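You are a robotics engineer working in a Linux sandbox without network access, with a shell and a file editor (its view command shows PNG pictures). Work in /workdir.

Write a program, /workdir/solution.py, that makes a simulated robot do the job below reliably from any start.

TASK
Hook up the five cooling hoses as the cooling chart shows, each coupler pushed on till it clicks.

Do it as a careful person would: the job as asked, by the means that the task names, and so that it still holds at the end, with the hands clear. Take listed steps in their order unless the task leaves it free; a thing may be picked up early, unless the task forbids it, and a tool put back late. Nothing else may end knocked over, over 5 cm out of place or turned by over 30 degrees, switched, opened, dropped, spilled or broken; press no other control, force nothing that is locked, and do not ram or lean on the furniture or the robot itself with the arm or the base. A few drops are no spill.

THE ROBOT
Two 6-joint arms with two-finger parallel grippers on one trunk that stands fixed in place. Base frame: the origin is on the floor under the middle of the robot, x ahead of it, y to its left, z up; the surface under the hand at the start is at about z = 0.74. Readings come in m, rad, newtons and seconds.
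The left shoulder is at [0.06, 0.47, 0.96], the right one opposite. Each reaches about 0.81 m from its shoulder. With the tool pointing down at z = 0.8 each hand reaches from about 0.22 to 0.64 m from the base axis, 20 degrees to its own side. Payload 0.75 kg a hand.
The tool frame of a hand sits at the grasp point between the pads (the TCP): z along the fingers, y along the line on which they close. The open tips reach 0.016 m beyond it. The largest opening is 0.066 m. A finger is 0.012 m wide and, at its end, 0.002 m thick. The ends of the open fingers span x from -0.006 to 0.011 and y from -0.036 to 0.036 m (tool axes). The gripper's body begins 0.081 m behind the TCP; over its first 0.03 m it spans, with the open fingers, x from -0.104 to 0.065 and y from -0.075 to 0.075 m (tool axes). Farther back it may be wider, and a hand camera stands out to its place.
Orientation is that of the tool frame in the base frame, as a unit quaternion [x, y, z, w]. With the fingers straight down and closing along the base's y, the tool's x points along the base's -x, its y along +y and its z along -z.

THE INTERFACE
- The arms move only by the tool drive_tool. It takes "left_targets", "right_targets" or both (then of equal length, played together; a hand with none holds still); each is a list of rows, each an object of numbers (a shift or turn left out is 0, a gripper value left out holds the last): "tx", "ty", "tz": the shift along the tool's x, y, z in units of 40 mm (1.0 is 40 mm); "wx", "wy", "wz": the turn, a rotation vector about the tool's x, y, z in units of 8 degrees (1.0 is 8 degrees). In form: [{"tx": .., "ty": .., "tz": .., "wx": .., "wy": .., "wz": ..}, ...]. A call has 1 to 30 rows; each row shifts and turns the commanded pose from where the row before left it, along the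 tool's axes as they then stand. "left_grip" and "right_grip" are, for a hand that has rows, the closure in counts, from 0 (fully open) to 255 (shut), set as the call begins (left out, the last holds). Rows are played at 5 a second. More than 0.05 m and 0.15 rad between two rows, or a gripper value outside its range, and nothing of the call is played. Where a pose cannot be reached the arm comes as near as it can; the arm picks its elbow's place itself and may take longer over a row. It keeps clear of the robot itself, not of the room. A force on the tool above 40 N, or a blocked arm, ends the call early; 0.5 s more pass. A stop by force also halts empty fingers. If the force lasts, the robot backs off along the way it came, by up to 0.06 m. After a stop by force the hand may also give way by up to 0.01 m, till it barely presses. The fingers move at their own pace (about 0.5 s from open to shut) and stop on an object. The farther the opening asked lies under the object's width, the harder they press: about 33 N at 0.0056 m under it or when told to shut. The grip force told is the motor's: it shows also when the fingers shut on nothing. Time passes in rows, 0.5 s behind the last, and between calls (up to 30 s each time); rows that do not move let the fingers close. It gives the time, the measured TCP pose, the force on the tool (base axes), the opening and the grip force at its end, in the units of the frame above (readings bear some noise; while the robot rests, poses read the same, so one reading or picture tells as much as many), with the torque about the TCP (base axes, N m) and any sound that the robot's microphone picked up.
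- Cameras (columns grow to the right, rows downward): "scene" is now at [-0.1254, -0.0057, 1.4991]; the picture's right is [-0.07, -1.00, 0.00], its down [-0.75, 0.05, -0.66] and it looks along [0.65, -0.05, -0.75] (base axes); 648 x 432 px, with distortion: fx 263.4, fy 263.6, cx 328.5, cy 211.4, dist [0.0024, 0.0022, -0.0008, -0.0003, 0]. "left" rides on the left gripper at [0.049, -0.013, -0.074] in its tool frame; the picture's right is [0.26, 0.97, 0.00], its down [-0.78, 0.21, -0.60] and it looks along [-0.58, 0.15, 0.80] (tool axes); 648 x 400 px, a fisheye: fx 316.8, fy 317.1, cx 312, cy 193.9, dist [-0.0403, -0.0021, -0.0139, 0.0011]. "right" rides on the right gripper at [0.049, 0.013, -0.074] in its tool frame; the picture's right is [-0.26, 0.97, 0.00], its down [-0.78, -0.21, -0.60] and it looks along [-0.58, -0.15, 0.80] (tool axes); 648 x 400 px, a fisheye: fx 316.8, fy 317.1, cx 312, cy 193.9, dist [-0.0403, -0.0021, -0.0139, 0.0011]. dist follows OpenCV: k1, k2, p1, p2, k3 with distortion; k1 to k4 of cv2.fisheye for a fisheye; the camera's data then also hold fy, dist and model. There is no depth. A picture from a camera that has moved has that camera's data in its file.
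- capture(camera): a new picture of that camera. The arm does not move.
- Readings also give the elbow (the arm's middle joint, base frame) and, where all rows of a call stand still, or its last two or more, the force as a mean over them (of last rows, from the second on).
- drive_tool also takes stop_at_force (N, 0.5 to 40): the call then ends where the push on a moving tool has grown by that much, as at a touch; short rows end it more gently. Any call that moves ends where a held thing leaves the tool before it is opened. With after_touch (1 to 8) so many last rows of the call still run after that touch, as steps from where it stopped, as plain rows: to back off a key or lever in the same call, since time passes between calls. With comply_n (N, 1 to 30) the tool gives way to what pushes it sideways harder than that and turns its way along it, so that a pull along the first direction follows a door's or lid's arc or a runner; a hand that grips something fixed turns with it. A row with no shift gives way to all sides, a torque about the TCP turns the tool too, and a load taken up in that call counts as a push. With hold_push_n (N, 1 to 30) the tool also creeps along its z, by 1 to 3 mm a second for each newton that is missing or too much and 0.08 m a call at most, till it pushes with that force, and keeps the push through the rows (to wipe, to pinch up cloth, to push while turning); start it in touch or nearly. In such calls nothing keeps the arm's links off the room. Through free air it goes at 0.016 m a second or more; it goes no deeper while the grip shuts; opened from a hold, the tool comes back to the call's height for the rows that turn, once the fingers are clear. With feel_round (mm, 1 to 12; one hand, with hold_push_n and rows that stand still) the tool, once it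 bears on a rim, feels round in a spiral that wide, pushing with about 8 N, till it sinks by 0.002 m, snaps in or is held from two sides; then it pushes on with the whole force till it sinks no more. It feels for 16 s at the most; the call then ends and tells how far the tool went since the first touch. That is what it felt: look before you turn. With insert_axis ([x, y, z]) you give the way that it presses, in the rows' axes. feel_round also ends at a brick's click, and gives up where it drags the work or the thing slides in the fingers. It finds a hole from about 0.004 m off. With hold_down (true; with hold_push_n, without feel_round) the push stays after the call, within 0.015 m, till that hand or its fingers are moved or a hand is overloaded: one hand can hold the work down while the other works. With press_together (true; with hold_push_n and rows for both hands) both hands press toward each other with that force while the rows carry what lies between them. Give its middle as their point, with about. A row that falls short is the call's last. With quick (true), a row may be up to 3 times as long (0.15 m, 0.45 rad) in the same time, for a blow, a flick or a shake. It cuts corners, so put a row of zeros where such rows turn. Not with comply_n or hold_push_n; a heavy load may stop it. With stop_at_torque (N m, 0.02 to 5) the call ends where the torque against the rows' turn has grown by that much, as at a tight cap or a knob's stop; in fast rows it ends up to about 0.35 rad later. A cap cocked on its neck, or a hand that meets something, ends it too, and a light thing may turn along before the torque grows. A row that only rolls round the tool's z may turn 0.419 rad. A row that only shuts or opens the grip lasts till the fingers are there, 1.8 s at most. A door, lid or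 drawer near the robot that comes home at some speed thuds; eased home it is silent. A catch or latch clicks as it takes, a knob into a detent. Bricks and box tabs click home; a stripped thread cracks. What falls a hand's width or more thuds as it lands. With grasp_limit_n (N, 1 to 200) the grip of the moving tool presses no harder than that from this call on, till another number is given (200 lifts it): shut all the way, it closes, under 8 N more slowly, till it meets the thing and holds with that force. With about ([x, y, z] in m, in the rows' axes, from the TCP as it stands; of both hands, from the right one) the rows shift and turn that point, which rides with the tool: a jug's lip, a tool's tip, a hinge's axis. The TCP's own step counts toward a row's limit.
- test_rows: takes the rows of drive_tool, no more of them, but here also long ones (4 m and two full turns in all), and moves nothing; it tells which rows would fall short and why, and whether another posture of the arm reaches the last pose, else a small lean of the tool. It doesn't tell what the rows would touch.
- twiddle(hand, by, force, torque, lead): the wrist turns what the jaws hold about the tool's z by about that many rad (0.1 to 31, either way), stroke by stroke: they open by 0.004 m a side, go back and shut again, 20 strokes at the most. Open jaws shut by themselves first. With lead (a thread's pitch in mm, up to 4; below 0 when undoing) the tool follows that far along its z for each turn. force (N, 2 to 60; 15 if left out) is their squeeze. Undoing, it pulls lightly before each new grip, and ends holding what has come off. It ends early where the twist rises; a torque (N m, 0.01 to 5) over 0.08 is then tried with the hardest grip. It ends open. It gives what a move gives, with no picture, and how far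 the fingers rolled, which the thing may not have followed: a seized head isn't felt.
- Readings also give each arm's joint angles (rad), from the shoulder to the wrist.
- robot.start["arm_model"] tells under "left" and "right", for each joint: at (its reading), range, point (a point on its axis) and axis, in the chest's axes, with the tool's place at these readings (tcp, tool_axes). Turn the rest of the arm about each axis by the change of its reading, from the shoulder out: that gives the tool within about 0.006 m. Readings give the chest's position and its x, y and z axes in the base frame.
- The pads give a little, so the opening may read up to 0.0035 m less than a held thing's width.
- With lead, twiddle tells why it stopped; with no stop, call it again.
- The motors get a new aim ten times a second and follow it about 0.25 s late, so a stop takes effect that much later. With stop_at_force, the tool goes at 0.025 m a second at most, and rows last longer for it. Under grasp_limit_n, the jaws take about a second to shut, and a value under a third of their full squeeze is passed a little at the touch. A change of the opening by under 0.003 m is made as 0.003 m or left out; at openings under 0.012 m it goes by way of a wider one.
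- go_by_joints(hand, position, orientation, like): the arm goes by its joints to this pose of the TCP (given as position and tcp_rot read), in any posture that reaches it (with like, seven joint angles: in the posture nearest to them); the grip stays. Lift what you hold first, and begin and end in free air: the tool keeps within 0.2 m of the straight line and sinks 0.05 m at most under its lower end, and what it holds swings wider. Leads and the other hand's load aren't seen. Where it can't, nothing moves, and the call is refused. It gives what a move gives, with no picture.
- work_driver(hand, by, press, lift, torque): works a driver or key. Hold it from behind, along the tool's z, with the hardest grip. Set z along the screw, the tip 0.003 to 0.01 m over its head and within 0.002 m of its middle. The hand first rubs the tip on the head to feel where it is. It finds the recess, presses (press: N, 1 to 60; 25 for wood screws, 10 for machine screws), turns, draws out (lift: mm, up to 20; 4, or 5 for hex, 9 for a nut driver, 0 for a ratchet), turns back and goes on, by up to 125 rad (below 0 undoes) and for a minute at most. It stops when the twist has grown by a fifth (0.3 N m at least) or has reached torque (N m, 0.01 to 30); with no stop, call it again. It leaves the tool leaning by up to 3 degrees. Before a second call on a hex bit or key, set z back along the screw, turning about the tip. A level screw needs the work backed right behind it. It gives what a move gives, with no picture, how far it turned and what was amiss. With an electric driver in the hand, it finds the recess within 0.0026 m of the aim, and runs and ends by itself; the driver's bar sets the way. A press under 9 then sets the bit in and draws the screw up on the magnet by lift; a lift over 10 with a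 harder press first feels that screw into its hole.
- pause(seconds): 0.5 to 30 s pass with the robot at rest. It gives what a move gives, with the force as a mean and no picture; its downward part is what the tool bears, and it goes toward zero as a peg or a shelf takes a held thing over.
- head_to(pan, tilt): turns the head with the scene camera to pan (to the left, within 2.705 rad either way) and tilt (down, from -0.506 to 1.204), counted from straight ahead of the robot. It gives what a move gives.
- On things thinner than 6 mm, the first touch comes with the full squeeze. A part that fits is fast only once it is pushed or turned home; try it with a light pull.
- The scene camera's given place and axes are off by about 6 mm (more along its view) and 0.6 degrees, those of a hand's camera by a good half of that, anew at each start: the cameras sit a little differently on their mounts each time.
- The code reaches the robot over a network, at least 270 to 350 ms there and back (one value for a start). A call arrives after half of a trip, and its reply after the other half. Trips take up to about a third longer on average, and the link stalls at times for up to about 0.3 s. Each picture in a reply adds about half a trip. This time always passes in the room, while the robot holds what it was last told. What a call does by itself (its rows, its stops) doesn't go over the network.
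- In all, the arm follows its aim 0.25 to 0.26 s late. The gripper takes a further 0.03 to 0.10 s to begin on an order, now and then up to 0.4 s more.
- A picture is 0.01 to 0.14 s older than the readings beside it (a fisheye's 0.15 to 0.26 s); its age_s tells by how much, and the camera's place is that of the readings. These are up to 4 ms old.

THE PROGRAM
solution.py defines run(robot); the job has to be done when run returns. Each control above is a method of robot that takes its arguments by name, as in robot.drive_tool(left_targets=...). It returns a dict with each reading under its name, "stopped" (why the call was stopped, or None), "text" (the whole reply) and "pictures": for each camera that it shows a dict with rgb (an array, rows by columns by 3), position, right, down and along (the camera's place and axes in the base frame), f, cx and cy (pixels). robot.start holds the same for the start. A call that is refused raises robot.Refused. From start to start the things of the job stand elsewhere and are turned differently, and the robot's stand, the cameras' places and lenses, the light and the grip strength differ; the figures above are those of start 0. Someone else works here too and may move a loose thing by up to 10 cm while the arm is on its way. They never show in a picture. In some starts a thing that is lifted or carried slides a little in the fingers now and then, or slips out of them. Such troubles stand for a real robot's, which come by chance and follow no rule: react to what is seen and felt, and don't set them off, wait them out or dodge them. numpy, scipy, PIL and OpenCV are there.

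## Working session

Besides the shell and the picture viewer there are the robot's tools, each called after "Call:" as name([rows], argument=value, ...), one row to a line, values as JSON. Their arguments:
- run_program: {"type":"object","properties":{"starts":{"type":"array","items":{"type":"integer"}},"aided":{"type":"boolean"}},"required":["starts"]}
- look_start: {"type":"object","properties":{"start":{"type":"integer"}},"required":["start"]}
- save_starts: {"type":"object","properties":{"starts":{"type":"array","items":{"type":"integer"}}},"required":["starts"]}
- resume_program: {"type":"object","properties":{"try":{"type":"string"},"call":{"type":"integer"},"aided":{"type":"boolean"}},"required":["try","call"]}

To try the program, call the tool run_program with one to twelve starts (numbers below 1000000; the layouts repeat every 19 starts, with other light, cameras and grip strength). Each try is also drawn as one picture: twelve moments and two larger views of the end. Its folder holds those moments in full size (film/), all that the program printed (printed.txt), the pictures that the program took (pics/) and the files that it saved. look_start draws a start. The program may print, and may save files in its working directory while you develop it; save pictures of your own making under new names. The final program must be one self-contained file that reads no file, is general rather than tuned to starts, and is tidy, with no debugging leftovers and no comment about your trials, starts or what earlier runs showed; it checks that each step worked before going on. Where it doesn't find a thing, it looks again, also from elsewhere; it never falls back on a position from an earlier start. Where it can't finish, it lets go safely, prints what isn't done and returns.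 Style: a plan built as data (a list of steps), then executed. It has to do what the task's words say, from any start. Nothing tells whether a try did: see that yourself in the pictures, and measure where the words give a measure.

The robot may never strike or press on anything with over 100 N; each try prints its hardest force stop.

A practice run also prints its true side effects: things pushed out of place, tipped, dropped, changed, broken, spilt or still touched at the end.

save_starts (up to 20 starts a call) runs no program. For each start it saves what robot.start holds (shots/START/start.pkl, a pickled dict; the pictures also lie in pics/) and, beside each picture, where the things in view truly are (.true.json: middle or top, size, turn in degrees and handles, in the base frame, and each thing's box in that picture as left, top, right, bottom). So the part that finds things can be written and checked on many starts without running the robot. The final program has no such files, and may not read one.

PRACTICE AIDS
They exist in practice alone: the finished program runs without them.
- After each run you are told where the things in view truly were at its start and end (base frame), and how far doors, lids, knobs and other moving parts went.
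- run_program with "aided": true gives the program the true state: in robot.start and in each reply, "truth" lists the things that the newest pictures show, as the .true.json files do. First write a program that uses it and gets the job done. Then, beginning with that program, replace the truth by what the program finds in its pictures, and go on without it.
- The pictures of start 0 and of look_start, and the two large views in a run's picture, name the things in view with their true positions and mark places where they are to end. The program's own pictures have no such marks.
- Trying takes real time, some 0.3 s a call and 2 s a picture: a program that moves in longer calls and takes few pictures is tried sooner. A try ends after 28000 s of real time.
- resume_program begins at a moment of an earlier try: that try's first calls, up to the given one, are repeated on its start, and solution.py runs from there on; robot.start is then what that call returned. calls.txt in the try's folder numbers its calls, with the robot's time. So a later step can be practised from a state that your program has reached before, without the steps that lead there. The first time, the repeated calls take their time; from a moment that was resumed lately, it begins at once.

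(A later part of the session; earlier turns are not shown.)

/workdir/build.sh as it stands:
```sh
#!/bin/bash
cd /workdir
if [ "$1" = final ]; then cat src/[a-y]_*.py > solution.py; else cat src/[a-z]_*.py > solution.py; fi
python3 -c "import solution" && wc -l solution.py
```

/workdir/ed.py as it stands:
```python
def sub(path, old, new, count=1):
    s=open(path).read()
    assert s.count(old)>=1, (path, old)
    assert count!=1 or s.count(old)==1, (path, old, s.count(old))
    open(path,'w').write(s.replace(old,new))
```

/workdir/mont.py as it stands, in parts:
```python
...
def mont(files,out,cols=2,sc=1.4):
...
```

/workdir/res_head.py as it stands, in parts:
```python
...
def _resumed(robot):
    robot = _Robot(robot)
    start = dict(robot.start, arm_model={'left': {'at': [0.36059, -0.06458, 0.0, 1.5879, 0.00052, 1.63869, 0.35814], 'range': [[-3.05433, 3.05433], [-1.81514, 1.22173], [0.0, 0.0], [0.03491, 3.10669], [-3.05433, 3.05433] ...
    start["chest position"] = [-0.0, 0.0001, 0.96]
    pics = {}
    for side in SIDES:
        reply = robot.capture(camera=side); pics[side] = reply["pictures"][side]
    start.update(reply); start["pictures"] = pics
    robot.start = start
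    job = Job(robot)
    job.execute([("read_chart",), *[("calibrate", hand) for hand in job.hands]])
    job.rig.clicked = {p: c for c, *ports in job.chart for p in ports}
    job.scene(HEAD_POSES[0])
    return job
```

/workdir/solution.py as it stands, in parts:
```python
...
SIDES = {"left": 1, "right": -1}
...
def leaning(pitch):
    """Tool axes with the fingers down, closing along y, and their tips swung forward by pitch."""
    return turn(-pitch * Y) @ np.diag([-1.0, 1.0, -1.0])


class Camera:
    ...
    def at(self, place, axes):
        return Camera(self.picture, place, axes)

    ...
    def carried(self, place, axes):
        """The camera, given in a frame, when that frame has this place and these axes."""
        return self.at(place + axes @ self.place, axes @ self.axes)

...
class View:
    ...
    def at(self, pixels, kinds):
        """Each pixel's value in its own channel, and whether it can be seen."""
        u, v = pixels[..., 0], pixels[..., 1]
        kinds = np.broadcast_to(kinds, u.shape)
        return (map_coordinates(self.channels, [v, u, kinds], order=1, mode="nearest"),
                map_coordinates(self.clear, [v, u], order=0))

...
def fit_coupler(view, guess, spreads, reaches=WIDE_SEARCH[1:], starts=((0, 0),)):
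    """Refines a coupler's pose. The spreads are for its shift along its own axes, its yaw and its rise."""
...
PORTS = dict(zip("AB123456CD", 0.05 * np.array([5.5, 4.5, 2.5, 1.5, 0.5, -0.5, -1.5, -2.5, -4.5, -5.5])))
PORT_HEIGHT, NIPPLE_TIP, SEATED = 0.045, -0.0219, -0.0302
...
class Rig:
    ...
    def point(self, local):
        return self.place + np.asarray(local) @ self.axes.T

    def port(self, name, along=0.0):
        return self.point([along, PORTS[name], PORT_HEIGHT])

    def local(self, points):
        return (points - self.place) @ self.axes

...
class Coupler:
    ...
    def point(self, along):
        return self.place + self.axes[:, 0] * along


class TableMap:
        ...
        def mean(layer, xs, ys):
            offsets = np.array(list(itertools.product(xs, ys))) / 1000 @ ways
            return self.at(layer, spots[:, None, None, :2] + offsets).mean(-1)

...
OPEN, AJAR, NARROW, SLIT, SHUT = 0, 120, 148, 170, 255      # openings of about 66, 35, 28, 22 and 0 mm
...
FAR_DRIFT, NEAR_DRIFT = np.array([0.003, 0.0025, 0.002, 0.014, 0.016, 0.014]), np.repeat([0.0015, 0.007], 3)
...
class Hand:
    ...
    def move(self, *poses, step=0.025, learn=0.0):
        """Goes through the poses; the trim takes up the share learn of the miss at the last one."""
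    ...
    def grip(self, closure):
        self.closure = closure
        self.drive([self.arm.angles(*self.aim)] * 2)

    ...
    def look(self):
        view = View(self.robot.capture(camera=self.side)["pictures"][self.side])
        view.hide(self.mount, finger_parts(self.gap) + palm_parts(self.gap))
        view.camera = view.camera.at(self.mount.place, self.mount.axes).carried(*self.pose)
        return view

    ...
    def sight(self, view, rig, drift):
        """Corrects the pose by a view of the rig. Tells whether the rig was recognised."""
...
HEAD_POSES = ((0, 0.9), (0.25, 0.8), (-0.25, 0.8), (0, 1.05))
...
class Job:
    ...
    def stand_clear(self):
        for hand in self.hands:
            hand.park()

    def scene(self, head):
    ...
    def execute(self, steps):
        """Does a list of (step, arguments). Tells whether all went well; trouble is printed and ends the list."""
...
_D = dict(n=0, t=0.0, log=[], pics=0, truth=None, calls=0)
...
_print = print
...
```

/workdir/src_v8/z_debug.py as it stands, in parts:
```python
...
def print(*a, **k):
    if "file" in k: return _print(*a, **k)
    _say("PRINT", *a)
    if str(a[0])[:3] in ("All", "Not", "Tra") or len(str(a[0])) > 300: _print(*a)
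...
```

```bash
cd /workdir && ls runs | tail -8 && ls runs/044* && cat runs/044*/printed.txt | head -40 && cat src/z_debug.py | head -100 && cat src/b_arm.py
```

```text
040_start155
040_start156
040_start157
040_start191
041_start152
042_start152
043_start152
044_start152
calls.txt
d005_r.jpg
d006_r.jpg
d007_r.jpg
d009_c.jpg
d009_r.jpg
d010_c.jpg
d010_r.jpg
d011_c.jpg
d011_r.jpg
d012_c.jpg
d012_r.jpg
d013_c.jpg
d013_r.jpg
d014_c.jpg
d014_r.jpg
d015_c.jpg
d015_r.jpg
d016_c.jpg
d016_r.jpg
d017_c.jpg
d017_r.jpg
dbg.txt
film
film.png
keep.pkl
pics
printed.txt
solution.py
9 left 0.25 0.02 0.06 0.35 0.0 False A:3.3/0.63 B:4.3/0.26
10 left 0.25 0.04 0.06 0.17 0.0 False A:2.4/0.66 B:7.5/0.68
11 left 0.25 0.04 0.06 0.35 0.0 False A:2.1/0.61 B:8.2/0.44
12 left 0.1 0.02 0.06 0.35 0.0 True 1:0.2/0.77 2:-0.3/0.70 3:-0.0/0.64
13 left 0.1 0.04 0.06 0.17 0.0 True 1:0.3/0.70 2:-0.3/0.78 3:-0.3/0.79
14 left 0.1 0.04 0.06 0.35 0.0 True 1:0.1/0.73 2:-0.2/0.72 3:-0.1/0.73
15 right 0.25 0.02 0.06 0.35 0.0 False C:1.3/0.07 D:7.4/0.34
16 right 0.25 0.04 0.06 0.17 0.0 False C:2.0/0.20 D:0.3/0.08
17 right 0.25 0.04 0.06 0.35 0.0 True C:-1.1/0.67 D:-0.7/0.75
skip right 0.1 0.02 0.06 0.35
skip right 0.1 0.04 0.06 0.17
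skip right 0.1 0.04 0.06 0.35


# ---- development only
import pickle, os, traceback, time
np.set_printoptions(suppress=True, linewidth=200, precision=4)
_D = dict(n=0, t=0.0, log=[], pics=0, truth=None, calls=0)
def _say(*a):
    with open("dbg.txt", "a") as f: print(f"[{_D['calls']} {_D['t']:.0f}s p{_D['pics']}]", *a, file=f)
def _mm(v): return (np.asarray(v) * 1000).round(1).tolist()
def _dg(v): return np.degrees(v).round(1).tolist()
def _c(c): return c if not isinstance(c, Coupler) else f"{'?brk'[c.colour]}{_mm(c.place)} yaw{_dg(c.yaw)} rise{_dg(c.rise)} roll{_dg(c.roll)} s{c.score:.2f}"
class _Robot:
    def __init__(s, r): s.r = r; s.start = r.start; s.Refused = r.Refused
    def __getattr__(s, name):
        def call(**kw):
            r = getattr(s.r, name)(**kw); _D["calls"] += 1
            _D["t"] = r.get("time_s", _D["t"]); _D["last"] = r
            if name == "capture": _D["pics"] += 1
            if r.get("truth"): _D["truth"] = r["truth"]
            if r.get("stopped"): _say("STOPPED", r["stopped"])
            if r.get("heard"): _say("HEARD", r["heard"])
            return r
        return call
def _wrap(owner, name, after=None, before=None):
    f = owner[name] if isinstance(owner, dict) else getattr(owner, name)
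    def g(*a, **k):
        if before: before(*a, **k)
        try: r = f(*a, **k)
        except Trouble as e:
            _say("TROUBLE in", name, e); raise
        if after: after(r, *a, **k)
        return r
    owner.__setitem__(name, g) if isinstance(owner, dict) else setattr(owner, name, g)
def _overlay(view, camera, ol, name):
    im = cv2.resize(np.asarray(view.camera.picture["rgb"])[..., ::-1].copy(), None, fx=2, fy=2, interpolation=cv2.INTER_CUBIC)
    px, n = normals(camera, ol[0], ol[1]); off, st, cl = view.edges(px, n, ol[2], 2.5)
    for p, o, s, c in zip(px, off, st, cl):
        if np.abs(p).max() < 2000: cv2.circle(im, tuple(np.round(((p + .5) * 2 - .5) * 8).astype(int).tolist()), 10, (255, 255, 0) if not c else (0, 255, 0) if s > .5 and abs(o) < 1.2 else (255, 0, 255), -1, cv2.LINE_AA, 3)
    cv2.imwrite(f"d{_D['pics']:03d}_{name}.jpg", im)
def _keep(name, view, **k):
    pic = dict(view.camera.picture); pic["rgb"] = cv2.imencode(".png", np.asarray(pic["rgb"]))[1]
    with open("keep.pkl", "ab") as f: pickle.dump(dict(name=name, n=_D["pics"], pic=pic, eye=(view.camera.place, view.camera.axes), clear=np.packbits(view.clear > 0), truth=_D["last"].get("truth"), **k), f)
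def _fc(r, view, guess, *a, **k):
    eye = view.camera; cam = eye.at(r.axes.T @ (eye.place - r.place), r.axes.T @ eye.axes)
    _overlay(view, cam, outline(sorted(coupler_parts(r.colour), key=lambda p: abs(p[0][:, 0].mean() - cam.place[0])), cam.place, -cam.place, .012), "c")
    _keep("coupler", view, guess=vars(guess), found=vars(r)); _say("  fit", _c(r))
def _fh(r, view, rig, place, *a):
    eye = view.camera; T = turn(r.x[3:]); cam = rig.seen_by(eye.at(place + r.x[:3] + T @ (eye.place - place), T @ eye.axes))
    _overlay(view, cam, rig.outline(cam.place), "r"); _keep("rig", view, rig=(rig.place, rig.yaw, dict(rig.taken)), place=place, x=r.x)
    _say("  rig", _mm(r.x[:3]), _dg(r.x[3:]), round(r.share(), 2))
def _drawplan(P, hoses, sc=1.2):
    m = np.clip(P.maps[..., [1, 0, 2]] + P.maps[..., [0]] * [0, 0, 1] + P.maps[..., [3]] * .6 + ~P.clear[..., None] * .15, 0, 1)
    im = cv2.resize((m[::-1, ::-1] * 255).astype(np.uint8), None, fx=sc, fy=sc); H, W = P.clear.shape
    f = lambda p: np.round((np.array([W, H]) - .5 - ((np.asarray(p)[..., :2] - P.low) / CELL)[..., ::-1]) * sc - .5).astype(np.int32)
    for h in hoses:
        if h.path is not None: cv2.polylines(im, [f(h.path)], False, (0, 255, 0), 1)
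        for e in h.ends:
            if isinstance(e, Coupler): cv2.arrowedLine(im, tuple(f(e.point(TAIL)).tolist()), tuple(f(e.point(.03)).tolist()), (255, 0, 255), 1)
    return im
def _e(e): return e if not isinstance(e, Coupler) else (*(e.place[:2] * 1000).round().astype(int).tolist(), int(np.degrees(e.yaw)))
def _hs(hoses): return " ".join(f"{'?brk'[h.colour]}{[_e(e) for e in h.ends]}{'' if h.doubt < .01 else round(float(h.doubt), 2)}".replace(" ", "") for h in hoses)
def _planner(r, p, *a):
    table, hoses = p.table, p.hoses
    cv2.imwrite(f"d{_D['pics']:03d}_plan.jpg", _drawplan(table, hoses))
    _say("survey", _hs(hoses))
def _ms(m): return f"{m.cost:.1f} {m.hand and m.hand.side} " + " ".join(f"{s[0]}:{','.join(str(round(np.degrees(a)) if isinstance(a, float) else _e(a)) for a in s[1:] if isinstance(a, (Coupler, str, float)))}".replace(" ", "") for s in m.steps)
def _hide(rig, view):
    if not view.camera.fisheye: _keep("scene", view, rig=(rig.place, rig.yaw, dict(rig.taken)), hands=[(h.shift, h.twist) for h in _D["job"].hands])
def _miss(h, pose): return _mm(h.pose[0] - pose[0]), _dg(turn_of(h.pose[1] @ pose[1].T))
_G = globals()
_wrap(_G, "fit_coupler", _fc); _wrap(_G, "fit_hand", _fh)
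_wrap(_G, "mount_of", lambda r, v, n, g: _say("mount", _mm(r[0].place - n.place), round(r[1], 2)))
_wrap(Rig, "hide_in", before=_hide)
_wrap(Rig, "recount", lambda r, g, v: set(g.clicked) - set(g.taken) and _say("EMPTY", set(g.clicked) - set(g.taken)))
_wrap(Planner, "__init__", _planner)
_wrap(Planner, "next_move", lambda r, p: _say("MOVE", len(p.shifts), _ms(r)))
_wrap(Job, "read_chart", lambda r, j: (_D.update(job=j), _say("rig", j.rig.place, _dg(j.rig.yaw), j.chart)))
_wrap(Job, "shift", before=lambda j, h, c, p, by: _say("SHIFT", _mm(by @ frame(c.yaw))))
_wrap(Job, "pick", lambda r, j, h, *a: _say("picked gap", h.gap))
for _n in ("lift", "let_down", "put_down", "release", "shift"): _wrap(Job, _n, before=lambda *a, _n=_n: _say("  " + _n))
_wrap(Job, "plug", before=lambda j, h, p: _say("PLUG", p, h.side, np.round(port_roll(h, h.grasp, j.rig, p), 2), "lever", round(abs(j.rig.port(p)[1] - h.arm.shoulder[1]), 3)))
_wrap(Job, "push_on", lambda r, *a: _say("pushed", r), lambda j, h, root, *a: _D.update(root=root, rig=j.rig))
_wrap(Hand, "move", lambda r, h, *p, **k: _say("    move", *_miss(h, p[-1]), h.gap, _mm(h.trim)))
_wrap(Hand, "grip", lambda r, h, c: _say("    grip", c, h.gap))
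_wrap(Hand, "press", lambda r, h, p, f: _say("    press" if r else "    press OVER", round(f[0]), _mm((h.load[0] - _D["root"]) @ _D["rig"].axes), _miss(h, p)[1], _D["last"][h.side + "_wrist_force"], h.gap, f[1:].round()))
_print = print
def print(*a, **k):
    if "file" in k: return _print(*a, **k)
    _say("PRINT", *a)
    if str(a[0])[:3] in ("All", "Not", "Tra") or len(str(a[0])) > 300: _print(*a)
_run = run
def run(robot):
    t = time.process_time()
    try: _run(_Robot(robot))
    except Exception:
        _say(traceback.format_exc()); print(traceback.format_exc()[-600:])
    _say("end, cpu", round(time.process_time() - t))


# ---------------------------------------------------------------------- arms

JOINTS = [0, 1, 3, 4, 5, 6]
STIFFNESS = np.array([78.0, 200.0, 190.0, 40.0, 90.0, 25.0])    # N m per rad
LAST_LINK = np.array([-Z, Y, X]).T


class Arm:
    """Kinematics of one arm. Its angles are the readings, mirrored for the left arm."""

    def __init__(self, start, side):
        model = start["arm_model"][side]
        _, shoulder, _, elbow, _, wrist, _ = np.array(model["point"])
        self.shoulder = shoulder + np.array(start["chest position"])
        self.upper = np.linalg.norm(elbow - shoulder)
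        self.fore = np.linalg.norm(wrist - elbow)
        self.hand = np.linalg.norm(np.array(model["tcp"]) - wrist)
        forward = np.cross(model["axis"][1], Z)
        self.crank = np.arctan2((elbow - shoulder) @ forward, (elbow - shoulder)[2]) - model["at"][1]
        self.mirror = np.array([-SIDES[side], 1, 1, -SIDES[side], 1, -SIDES[side]])
        self.low, self.high = np.array(model["range"])[JOINTS].T

    def _links(self, q):
        waist = turn(q[0] * Z)
        fore = waist @ turn((q[1] + q[2] - np.pi / 2) * Y)
        elbow = self.shoulder + waist @ turn((q[1] + self.crank) * Y)[:, 2] * self.upper
        return waist, fore, elbow, elbow + fore[:, 0] * self.fore

    def pose(self, q):
        _, fore, _, wrist = self._links(q)
        axes = fore @ turn(q[3] * X) @ turn(q[4] * Y) @ turn(q[5] * X) @ LAST_LINK
        return wrist + axes[:, 2] * self.hand, axes

    def jacobian(self, q):
        waist, fore, elbow, wrist = self._links(q)
        place, axes = self.pose(q)
        about = np.array([Z, waist[:, 1], waist[:, 1], fore[:, 0], fore @ turn(q[3] * X)[:, 1], axes[:, 2]])
        through = np.array([self.shoulder, self.shoulder, elbow, wrist, wrist, wrist])
        return np.vstack([np.cross(about, place - through).T, about.T])

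    def stretch(self, place, axes):
        """The distance from shoulder to wrist that a pose asks for, as a share of the arm's length."""
        return np.linalg.norm(place - axes[:, 2] * self.hand - self.shoulder) / (self.upper + self.fore)

    def angles(self, place, axes):
        """The joint angles for a pose, with the elbow up and the wrist bent down."""
        wrist = place - axes[:, 2] * self.hand - self.shoulder
        a, b = self.upper, self.fore
        d = min(np.linalg.norm(wrist), a + b - 1e-6)
        lean = np.arctan2(np.hypot(*wrist[:2]), wrist[2]) - np.arccos((a * a + d * d - b * b) / (2 * a * d))
        bend = np.arccos(np.clip((d * d - a * a - b * b) / (2 * a * b), -1, 1))
        q = np.array([heading(wrist), lean - self.crank, bend + self.crank])
        m = self._links(q)[1].T @ axes @ LAST_LINK.T
        return np.r_[q, np.arctan2(m[1, 0], -m[2, 0]), np.arccos(np.clip(m[0, 0], -1, 1)), np.arctan2(m[0, 1], m[0, 2])]

    def strain(self, poses):
        """How awkward a run of poses is: 0 if easy, infinite if out of reach, at a stop or with a straight wrist."""
        stretch = max(self.stretch(*pose) for pose in poses)
        if stretch > 0.985:
            return np.inf
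        q = np.array([self.angles(*pose) for pose in poses])
        room = min((q - self.low).min(), (self.high - q).min())
        if room < 0.12 or q[:, 4].min() < 0.17 or np.abs(np.diff(q, axis=0)).max(initial=0) > 2:
            return np.inf
        return (3 * ramp(stretch, 0.94, 0.985) ** 2 + 2 * ramp(q[:, 4].min(), 0.45, 0.17) ** 2
                + ramp(room, 0.4, 0.12) ** 2)

    def play(self, q):
        """How far each joint sags under the arm's weight, and how far friction holds it back (rad)."""
        lever = -self.jacobian(q)[2]
        sag = lever * [0, 0.041, 0.026, 0.045, 0.031, 0]
        return sag, [0.0046, 0.0028, 0.0034, 0.0044, 0.0022, 0.0047] + np.abs(lever) * [0, 0.0224, 0.0168, 0, 0.018, 0]


def between(a, b, step=0.03, swing=0.12, least=1):
    """Poses along the straight way from pose a to pose b."""
    r = turn_of(a[1].T @ b[1])
    n = int(max(least, np.ceil(np.linalg.norm(b[0] - a[0]) / step), np.ceil(np.linalg.norm(r) / swing)))
    return [(a[0] + (b[0] - a[0]) * t, a[1] @ turn(r * t)) for t in np.arange(1, n + 1) / n]
```

```bash
cd /workdir && python3 mont.py v/m.png 2 1 runs/044_start152/d009_r.jpg runs/044_start152/d013_r.jpg && python3 -c "
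import cv2; im=cv2.imread('v/m.png'); print(im.shape)"; cat mont.py
```

```text
(800, 2592, 3)
import sys,cv2,numpy as np
def mont(files,out,cols=2,sc=1.4):
    ims=[cv2.imread(f) if isinstance(f,str) else f for f in files]
    H=max(i.shape[0] for i in ims);W=max(i.shape[1] for i in ims)
    ims=[cv2.copyMakeBorder(i,0,H-i.shape[0],0,W-i.shape[1],cv2.BORDER_CONSTANT) for i in ims]
    for i,f in zip(ims,files):
        if isinstance(f,str): cv2.putText(i,f.split('/')[-1][:-4],(5,15),0,0.5,(0,255,255),1)
    while len(ims)%cols: ims.append(ims[0]*0)
    m=np.vstack([np.hstack(ims[k:k+cols]) for k in range(0,len(ims),cols)])
    cv2.imwrite(out,cv2.resize(m,None,fx=sc,fy=sc,interpolation=cv2.INTER_CUBIC if sc>1 else cv2.INTER_AREA))
if __name__=='__main__':
    mont(sys.argv[4:],sys.argv[1],int(sys.argv[2]),float(sys.argv[3]))
```

```bash
cd /workdir && python3 mont.py v/m.png 2 0.6 runs/044_start152/d009_r.jpg runs/044_start152/d013_r.jpg runs/044_start152/d015_r.jpg runs/044_start152/d017_r.jpg; grep -E "rig " runs/044_start152/dbg.txt
```

```text
[6 893s p3] rig [0.5604 0.1017 0.74  ] -0.2 [(1, 'A', '3'), (1, 'B', '1'), (3, '2', '5'), (2, '4', 'D'), (2, '6', 'C')]
[12 903s p5]   rig [17.2, 24.5, 2.2] [-2.3, -0.6, -0.3] 0.15
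[14 906s p6]   rig [18.0, 11.9, -4.1] [-2.7, -1.1, 1.8] 0.21
[16 909s p7]   rig [-16.4, 12.9, 14.7] [-5.9, 1.2, 1.2] 0.21
[22 920s p9]   rig [3.7, 6.5, 0.4] [-3.9, -1.4, 4.0] 0.34
[24 923s p10]   rig [9.4, 4.4, 1.2] [-3.2, 0.3, 2.9] 0.41
[26 926s p11]   rig [11.1, 6.3, 2.9] [-2.8, 0.8, 2.5] 0.41
[28 929s p12]   rig [3.1, 5.6, -0.1] [-3.4, 0.6, 4.3] 0.65
[30 932s p13]   rig [-0.1, -1.8, 0.1] [0.2, 0.2, -0.1] 0.67
[32 936s p14]   rig [0.4, 1.6, -0.1] [-0.1, -0.1, 0.2] 0.66
[37 947s p15]   rig [3.4, 11.3, 3.6] [-4.9, -1.7, 5.7] 0.34
[39 950s p16]   rig [9.2, 11.5, 3.3] [-4.5, -0.1, 2.0] 0.23
[41 953s p17]   rig [0.8, 12.8, 4.3] [-5.1, -3.0, 7.7] 0.55
```

View /workdir/v/m.png

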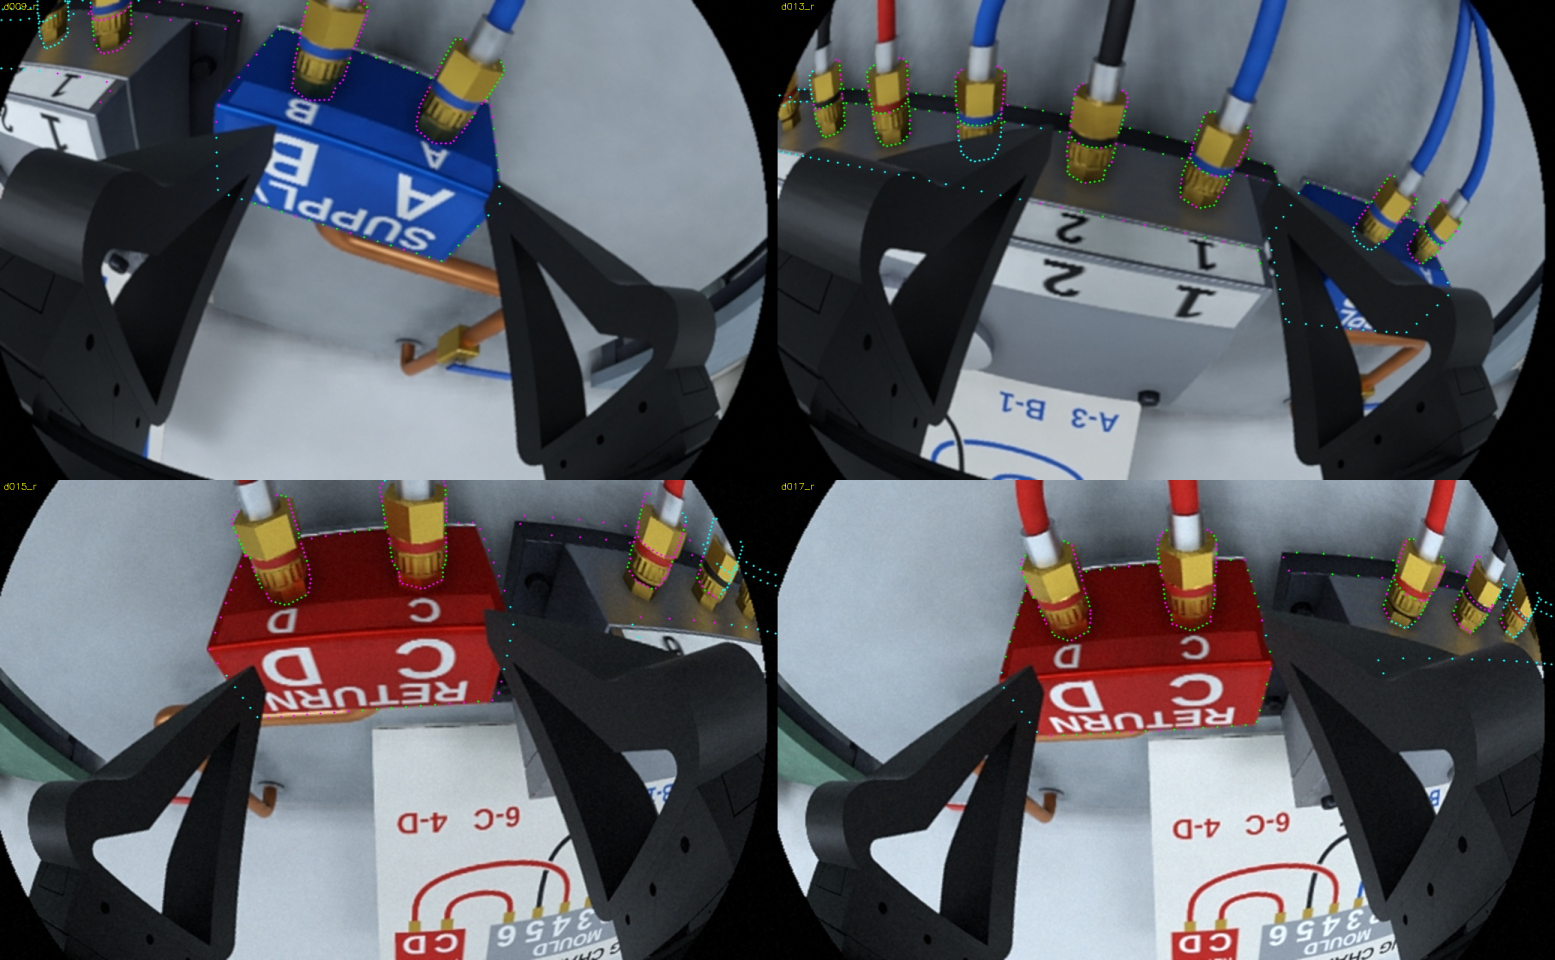

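```bash
cd /workdir && python3 - <<'E'
from ed import sub
sub('res_head.py','''    job.execute([("read_chart",), *[("calibrate", hand) for hand in job.hands]])
    job.rig.clicked = {p: c for c, *ports in job.chart for p in ports}
    job.scene(HEAD_POSES[0])
''','''    job.execute([("read_chart",)])
    job.rig.clicked = {p: c for c, *ports in job.chart for p in ports}
    job.scene(HEAD_POSES[0])
    job.execute([("calibrate", hand) for hand in job.hands])
''')
E
cat > x17.py <<'E'
def run(robot):
    job = _resumed(robot); rig = job.rig
    print(rig.taken)
    for hand in job.hands:
        job.stand_clear(); hand.grip(OPEN)
        for ports in ("AB", "123", "456", "CD")[::SIDES[hand.side]]:
            across = np.mean([PORTS[p] for p in ports])
            for pitch, aside in ((0.17, 0), (0.35, 0), (0.5, 0), (0.35, 0.04)):
                pose = rig.point([-0.015 - 0.13 * pitch, across + aside * SIDES[hand.side], PORT_HEIGHT + 0.08]), rig.axes @ leaning(pitch)
                strain = hand.strain([pose])
                if strain == np.inf: continue
                hand.move((pose[0] + 0.02 * Z, pose[1]), pose)
                view = hand.look(); ok = hand.sight(view, rig, FAR_DRIFT)
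                view.camera = view.camera.at(hand.mount.place, hand.mount.axes).carried(*hand.pose)
                out = []
                for p in ports:
                    f = fit_coupler(view, Coupler(rig.taken[p], rig.port(p, SEATED), rig.yaw), (0.004, 0.001, 0.001, 0.05, 0.05), starts=((0, 0), (-0.004, 0)))
                    out.append(f"{p}:{(SEATED - rig.local(f.place)[0]) * 1000:.1f}/{f.score:.2f}")
                _print(_D["pics"], hand.side, pitch, aside, round(strain, 2), ok, *out)
    job.stand_clear()
E
./build.sh; cat res_head.py x17.py >> solution.py
```

```text
1883 solution.py
```

Call:
resume_program(try="040_start152", call=459)

```text
start 152: the program ran to its end; ended at 999 s after 65 calls; force stops 0; side effects: none; picture: runs/045_start152/film.png
truly, at the start (base frame, m): blue hose middle [0.302, 0.373, 0.746]; blue hose coupler middle [0.389, 0.465, 0.75], turned -69.0 degrees; blue hose coupler middle [0.428, 0.364, 0.75], turned -69.0 degrees; blue hose middle [0.334, 0.041, 0.746]; blue hose coupler middle [0.395, 0.153, 0.75], turned -58.0 degrees; blue hose coupler middle [0.47, 0.043, 0.75], turned -66.0 degrees; black hose middle [0.383, -0.28, 0.746]; black hose coupler middle [0.453, -0.175, 0.75], turned -59.0 degrees; black hose coupler middle [0.509, -0.268, 0.75], turned -59.0 degrees; red hose middle [0.313, 0.184, 0.746]; red hose coupler middle [0.37, 0.297, 0.75], turned -53.0 degrees; red hose coupler middle [0.437, 0.212, 0.75], turned -54.0 degrees; red hose middle [0.296, -0.068, 0.751]; red hose coupler middle [0.367, 0.015, 0.751], turned 158.0 degrees; red hose coupler middle [0.393, -0.049, 0.75], turned 83.0 degrees
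truly, at the end (base frame, m): blue hose middle [0.425, 0.251, 0.775]; blue hose coupler middle [0.526, 0.375, 0.785], turned -90.0 degrees; blue hose coupler middle [0.526, 0.125, 0.785], turned -91.0 degrees; blue hose middle [0.413, 0.275, 0.765]; blue hose coupler middle [0.526, 0.325, 0.785], turned -90.0 degrees; blue hose coupler middle [0.525, 0.225, 0.785], turned -90.0 degrees; black hose middle [0.416, 0.099, 0.764]; black hose coupler middle [0.526, 0.175, 0.785], turned -90.0 degrees; black hose coupler middle [0.526, 0.025, 0.785], turned -90.0 degrees; red hose middle [0.425, -0.05, 0.777]; red hose coupler middle [0.526, 0.075, 0.785], turned -90.0 degrees; red hose coupler middle [0.526, -0.175, 0.786], turned -90.0 degrees; red hose middle [0.412, -0.081, 0.774]; red hose coupler middle [0.526, -0.125, 0.785], turned 91.0 degrees; red hose coupler middle [0.523, -0.026, 0.785], turned 92.0 degrees
10 left 0.17 0 0.0 True A:-0.3/0.60 B:-0.3/0.66
11 left 0.35 0 0.0 True A:-0.3/0.63 B:-0.5/0.73
12 left 0.5 0 0.04 True A:-0.6/0.73 B:-0.7/0.69
13 left 0.35 0.04 0.0 True A:-0.1/0.68 B:0.1/0.67
14 left 0.17 0 0.0 True 1:0.4/0.72 2:-0.1/0.72 3:-0.1/0.81
15 left 0.35 0 0.0 True 1:0.2/0.73 2:-0.1/0.70 3:-0.4/0.84
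16 left 0.5 0 0.0 True 1:0.2/0.78 2:-0.2/0.75 3:-0.1/0.79
17 left 0.35 0.04 0.0 True 1:0.1/0.71 2:-0.1/0.75 3:-0.1/0.74
18 left 0.35 0 2.0 True 4:0.1/0.75 5:-0.3/0.69 6:2.1/0.77
19 left 0.5 0 0.0 True 4:0.1/0.77 5:-0.2/0.69 6:2.1/0.89
20 left 0.35 0.04 0.0 True 4:-0.1/0.69 5:-0.4/0.78 6:2.2/0.76
21 right 0.17 0 0.0 True C:-0.2/0.76 D:-0.1/0.71
22 right 0.35 0 0.0 True C:-0.0/0.75 D:-0.1/0.65
23 right 0.5 0 0.0 True C:-0.2/0.81 D:-0.0/0.61
24 right 0.35 0.04 0.0 True C:-0.4/0.84 D:-0.4/0.72
25 right 0.5 0 3.29 True 4:-0.0/0.73 5:-0.2/0.78 6:2.5/0.77
26 right 0.35 0.04 2.2 True 4:0.1/0.77 5:-0.4/0.89 6:2.1/0.79
```

```bash
cd /workdir && cat inject.py; cat ed.py; cat src/e_plan.py | head -60; grep -n "def find_hoses" -A75 src/f_scene.py
```

```text
# ---- fault injection (development only)
_I = dict(near=0, plugs=0)
_see = Hand.see_held
def _see_held(h, view):
    ok = _see(h, view); _I["near"] += 1
    if 1 < _I["near"] < 2 + _I["plugs"] % 4: _say("INJECT blind", ok); return False
    return ok
Hand.see_held = _see_held
_plug = Job.plug
def _plug2(j, h, p):
    _I["near"] = 0; _I["plugs"] += 1; return _plug(j, h, p)
Job.plug = _plug2
_push = Job.push_on
def _push2(j, h, root, axes):
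    if _I["plugs"] in (4, 8):
        h.move(h.grasp.tool(root + axes[:, 0] * (TOUCH - 0.006), axes), step=0.004); _say("INJECT lost"); return True
    return _push(j, h, root, axes)
Job.push_on = _push2
def sub(path, old, new, count=1):
    s=open(path).read()
    assert s.count(old)>=1, (path, old)
    assert count!=1 or s.count(old)==1, (path, old, s.count(old))
    open(path,'w').write(s.replace(old,new))


# ------------------------------------------------- couplers seen from above

LYING = TABLE + 0.0095      # height of a lying coupler's axis
CELL = 0.002


@dataclass
class Coupler:
    colour: int
    place: np.ndarray
    yaw: float
    score: float = 1.0
    rise: float = 0.0
    roll: float = 0.0

    @property
    def axes(self):
        return frame(self.yaw, self.rise, self.roll)

    def point(self, along):
        return self.place + self.axes[:, 0] * along


class TableMap:
    """A view redrawn as a map of the table."""

    def __init__(self, view, low, high, level=LYING):
        self.low, self.level = np.array(low[:2], float), level
        self.grid = np.stack(np.meshgrid(np.arange(low[0], high[0], CELL), np.arange(low[1], high[1], CELL),
                                         [level], indexing="ij"), -1)[:, :, 0]
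        pixels = view.camera.pixel(self.grid)
        self.clear = sample(view.clear, pixels) > 0.5
        rgb = sample(view.rgb, pixels)
        top = rgb.max(2)
        hidden = cv2.morphologyEx(np.uint8(top < 0.45), cv2.MORPH_OPEN, np.ones((17, 17)))
        self.clear &= cv2.dilate(hidden, np.ones((3, 3))) == 0
        bare = self.clear & (top - rgb.min(2) < 0.25 * top) & (top > 0.4)
        rgb = rgb / (np.median(rgb[bare], axis=0) if bare.any() else 1)
        light = np.where(self.clear, rgb[..., 1], 1)
        ground = cv2.medianBlur(np.uint8(np.clip(light * 160, 80, 255)), 31) / 160
        r, g, b = np.moveaxis((rgb / ground[..., None]).astype(np.float32), 2, 0)
        total = r + g + b + 0.3
        dark = ramp(np.minimum(r, g), 0.85, 0.45)
        brass = ramp((np.minimum(r, g) - b) / total, 0.02, 0.15)
        blue = ramp((b - r) / total, 0.04, 0.15)
        red = ramp((r - g - 0.8 * np.maximum(g - b, 0)) / total, 0.03, 0.13)
        black = ramp(np.maximum(r, b), 0.72, 0.35) * (1 - np.maximum(brass, np.maximum(blue, red)))
        self.maps = np.stack([brass, blue * dark, red * dark, black], -1) * self.clear[..., None]

    def at(self, layer, points):
        cells = (points[..., :2] - self.low) / CELL
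        return map_coordinates(layer, [cells[..., 0], cells[..., 1]], order=1, mode="nearest")

    def fade(self, colour, path):
        """Makes a hose that is accounted for weigh little from now on."""
        cells = np.round((path - self.low) / CELL).astype(np.int32)[:, ::-1].copy()
        along = cv2.polylines(np.zeros(self.clear.shape, np.uint8), [cells], False, 1, 6) > 0
        self.maps[along, colour] *= 0.35
136:def find_hoses(table, camera, rig, chart, sightings):
137-    """The chart's hoses on a map, each with its ends."""
138-    def tail(end):
139-        if isinstance(end, Coupler):
140-            return end.point(TAIL), end.yaw + np.pi
141-        a, b = camera.on_level(camera.pixel([rig.port(end, SEATED + TAIL - d) for d in (0, 0.01)]), LYING)
142-        return a, heading(b - a)
143-
144-    def hose(colour, ends, path, doubt):
145-        return Hose(colour, ends, in_space(path, camera, [isinstance(end, str) for end in ends]), doubt)
146-
147-    hoses, halves = [], []
148-    for colour, a, b in chart:
149-        if a in rig.taken and b in rig.taken:
150-            cost, path = table.trace(colour, *tail(a), [tail(b)])[0]
151-            hoses.append(hose(colour, [a, b], path, ramp(cost, 15, 25)))
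152-            table.fade(colour, path)
153-        else:
154-            halves += [port for port in (a, b) if port in rig.taken]
155-    loose = table.couplers([colour for colour, *ports in chart for port in ports if port not in rig.taken], sightings)
156-    for colour in COLOURS:
157-        ends = [port for port in halves if rig.taken[port] == colour] + [c for c in loose if c.colour == colour]
158-        tails = [tail(end) for end in ends]
159-        traces = [table.trace(colour, *start, tails) for start in tails]
160-
161-        def link(i, j):
162-            if j is None:
163-                return traces[i][-1][0] + 6, traces[i][-1][1]
164-            there, back = traces[i][j], traces[j][i]
165-            return there if there[0] <= back[0] else (back[0], back[1][::-1])
166-
167-        options = sorted((sum(link(*pair)[0] for pair in pairs), n, pairs)
168-                         for n, pairs in enumerate(pairings(list(range(len(ends))), True)))
169-        least, _, pairs = options[0]
170-        for i, j in pairs:
171-            rivals = [cost for cost, _, other in options
172-                      if any(b is not None and (a, b) != (i, j) and {a, b} & {i, j} for a, b in other)]
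173-            doubt = np.exp((least - min(rivals, default=np.inf)) / 2)
174-            hoses.append(hose(colour, [ends[i], None if j is None else ends[j]], link(i, j)[1], doubt))
175-    return hoses
176-
177-
178-def lies_under(table, hose, other):
179-    """How surely, from 0 to 1, a hose lies under another one."""
180-    apart = np.linalg.norm(hose.path[:, None, :2] - other.points()[:, :2], axis=-1).min(1)
181-    if apart.min() > 0.008:
182-        return 0.0
183-    if hose.colour == other.colour:
184-        return 0.3
185-
186-    def hidden(a, b):
187-        points = np.linspace(a.path[:-1], a.path[1:], 4, endpoint=False).reshape(-1, 3)
188-        near = np.linalg.norm(points[:, None, :2] - b.points()[:, :2], axis=-1).min(1) < 0.007
189-        own, theirs = (table.at(table.maps[..., h.colour], points[near]) for h in (a, b))
190-        return np.maximum(theirs - own, 0).sum() + 0.2
191-
192-    under, over = hidden(hose, other), hidden(other, hose)
193-    return under / (under + over)
```

```bash
cd /workdir && sed -n 404,418p runs/040_start152/calls.txt | cut -c1-220; ls runs/040_start152/pics | tail -22
```

```text
404 795.0 s drive_tool
405 797.2 s go_by_joints
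406 797.6 s capture
407 803.9 s drive_tool
408 804.2 s capture
409 806.1 s drive_tool
410 806.4 s capture
411 807.9 s drive_tool
412 809.2 s drive_tool
413 810.6 s drive_tool
414 812.8 s drive_tool
415 815.6 s drive_tool
416 816.9 s drive_tool
417 819.1 s drive_tool
418 820.3 s drive_tool
429_left.json
429_left.png
451_scene.json
451_scene.png
453_right.json
453_right.png
455_right.json
455_right.png
469_scene.json
469_scene.png
471_right.json
471_right.png
473_right.json
473_right.png
479_right.json
479_right.png
481_right.json
481_right.png
504_scene.json
504_scene.png
505_scene.json
505_scene.png
```

```bash
cd /workdir && ls runs/040_start152/pics/*.png | tail -24 | head -16; python3 - <<'E'
import cv2,glob
from mont import mont
fs=sorted(glob.glob('runs/040_start152/pics/*.png'))
i=[k for k,f in enumerate(fs) if '451_scene' in f][0]
a=cv2.imread(fs[i]); a=cv2.resize(a[130:330,230:554],None,fx=2,fy=2,interpolation=cv2.INTER_CUBIC)
b=cv2.imread(fs[i+3]); b=cv2.resize(b[130:330,230:554],None,fx=2,fy=2,interpolation=cv2.INTER_CUBIC)
mont([a,fs[i+1],fs[i+2],b],'v/m.png',2,1)
E
```

```text
runs/040_start152/pics/340_left.png
runs/040_start152/pics/342_left.png
runs/040_start152/pics/353_left.png
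runs/040_start152/pics/355_left.png
runs/040_start152/pics/377_scene.png
runs/040_start152/pics/379_left.png
runs/040_start152/pics/381_left.png
runs/040_start152/pics/387_left.png
runs/040_start152/pics/389_left.png
runs/040_start152/pics/410_scene.png
runs/040_start152/pics/412_left.png
runs/040_start152/pics/414_left.png
runs/040_start152/pics/427_left.png
runs/040_start152/pics/429_left.png
runs/040_start152/pics/451_scene.png
runs/040_start152/pics/453_right.png
```

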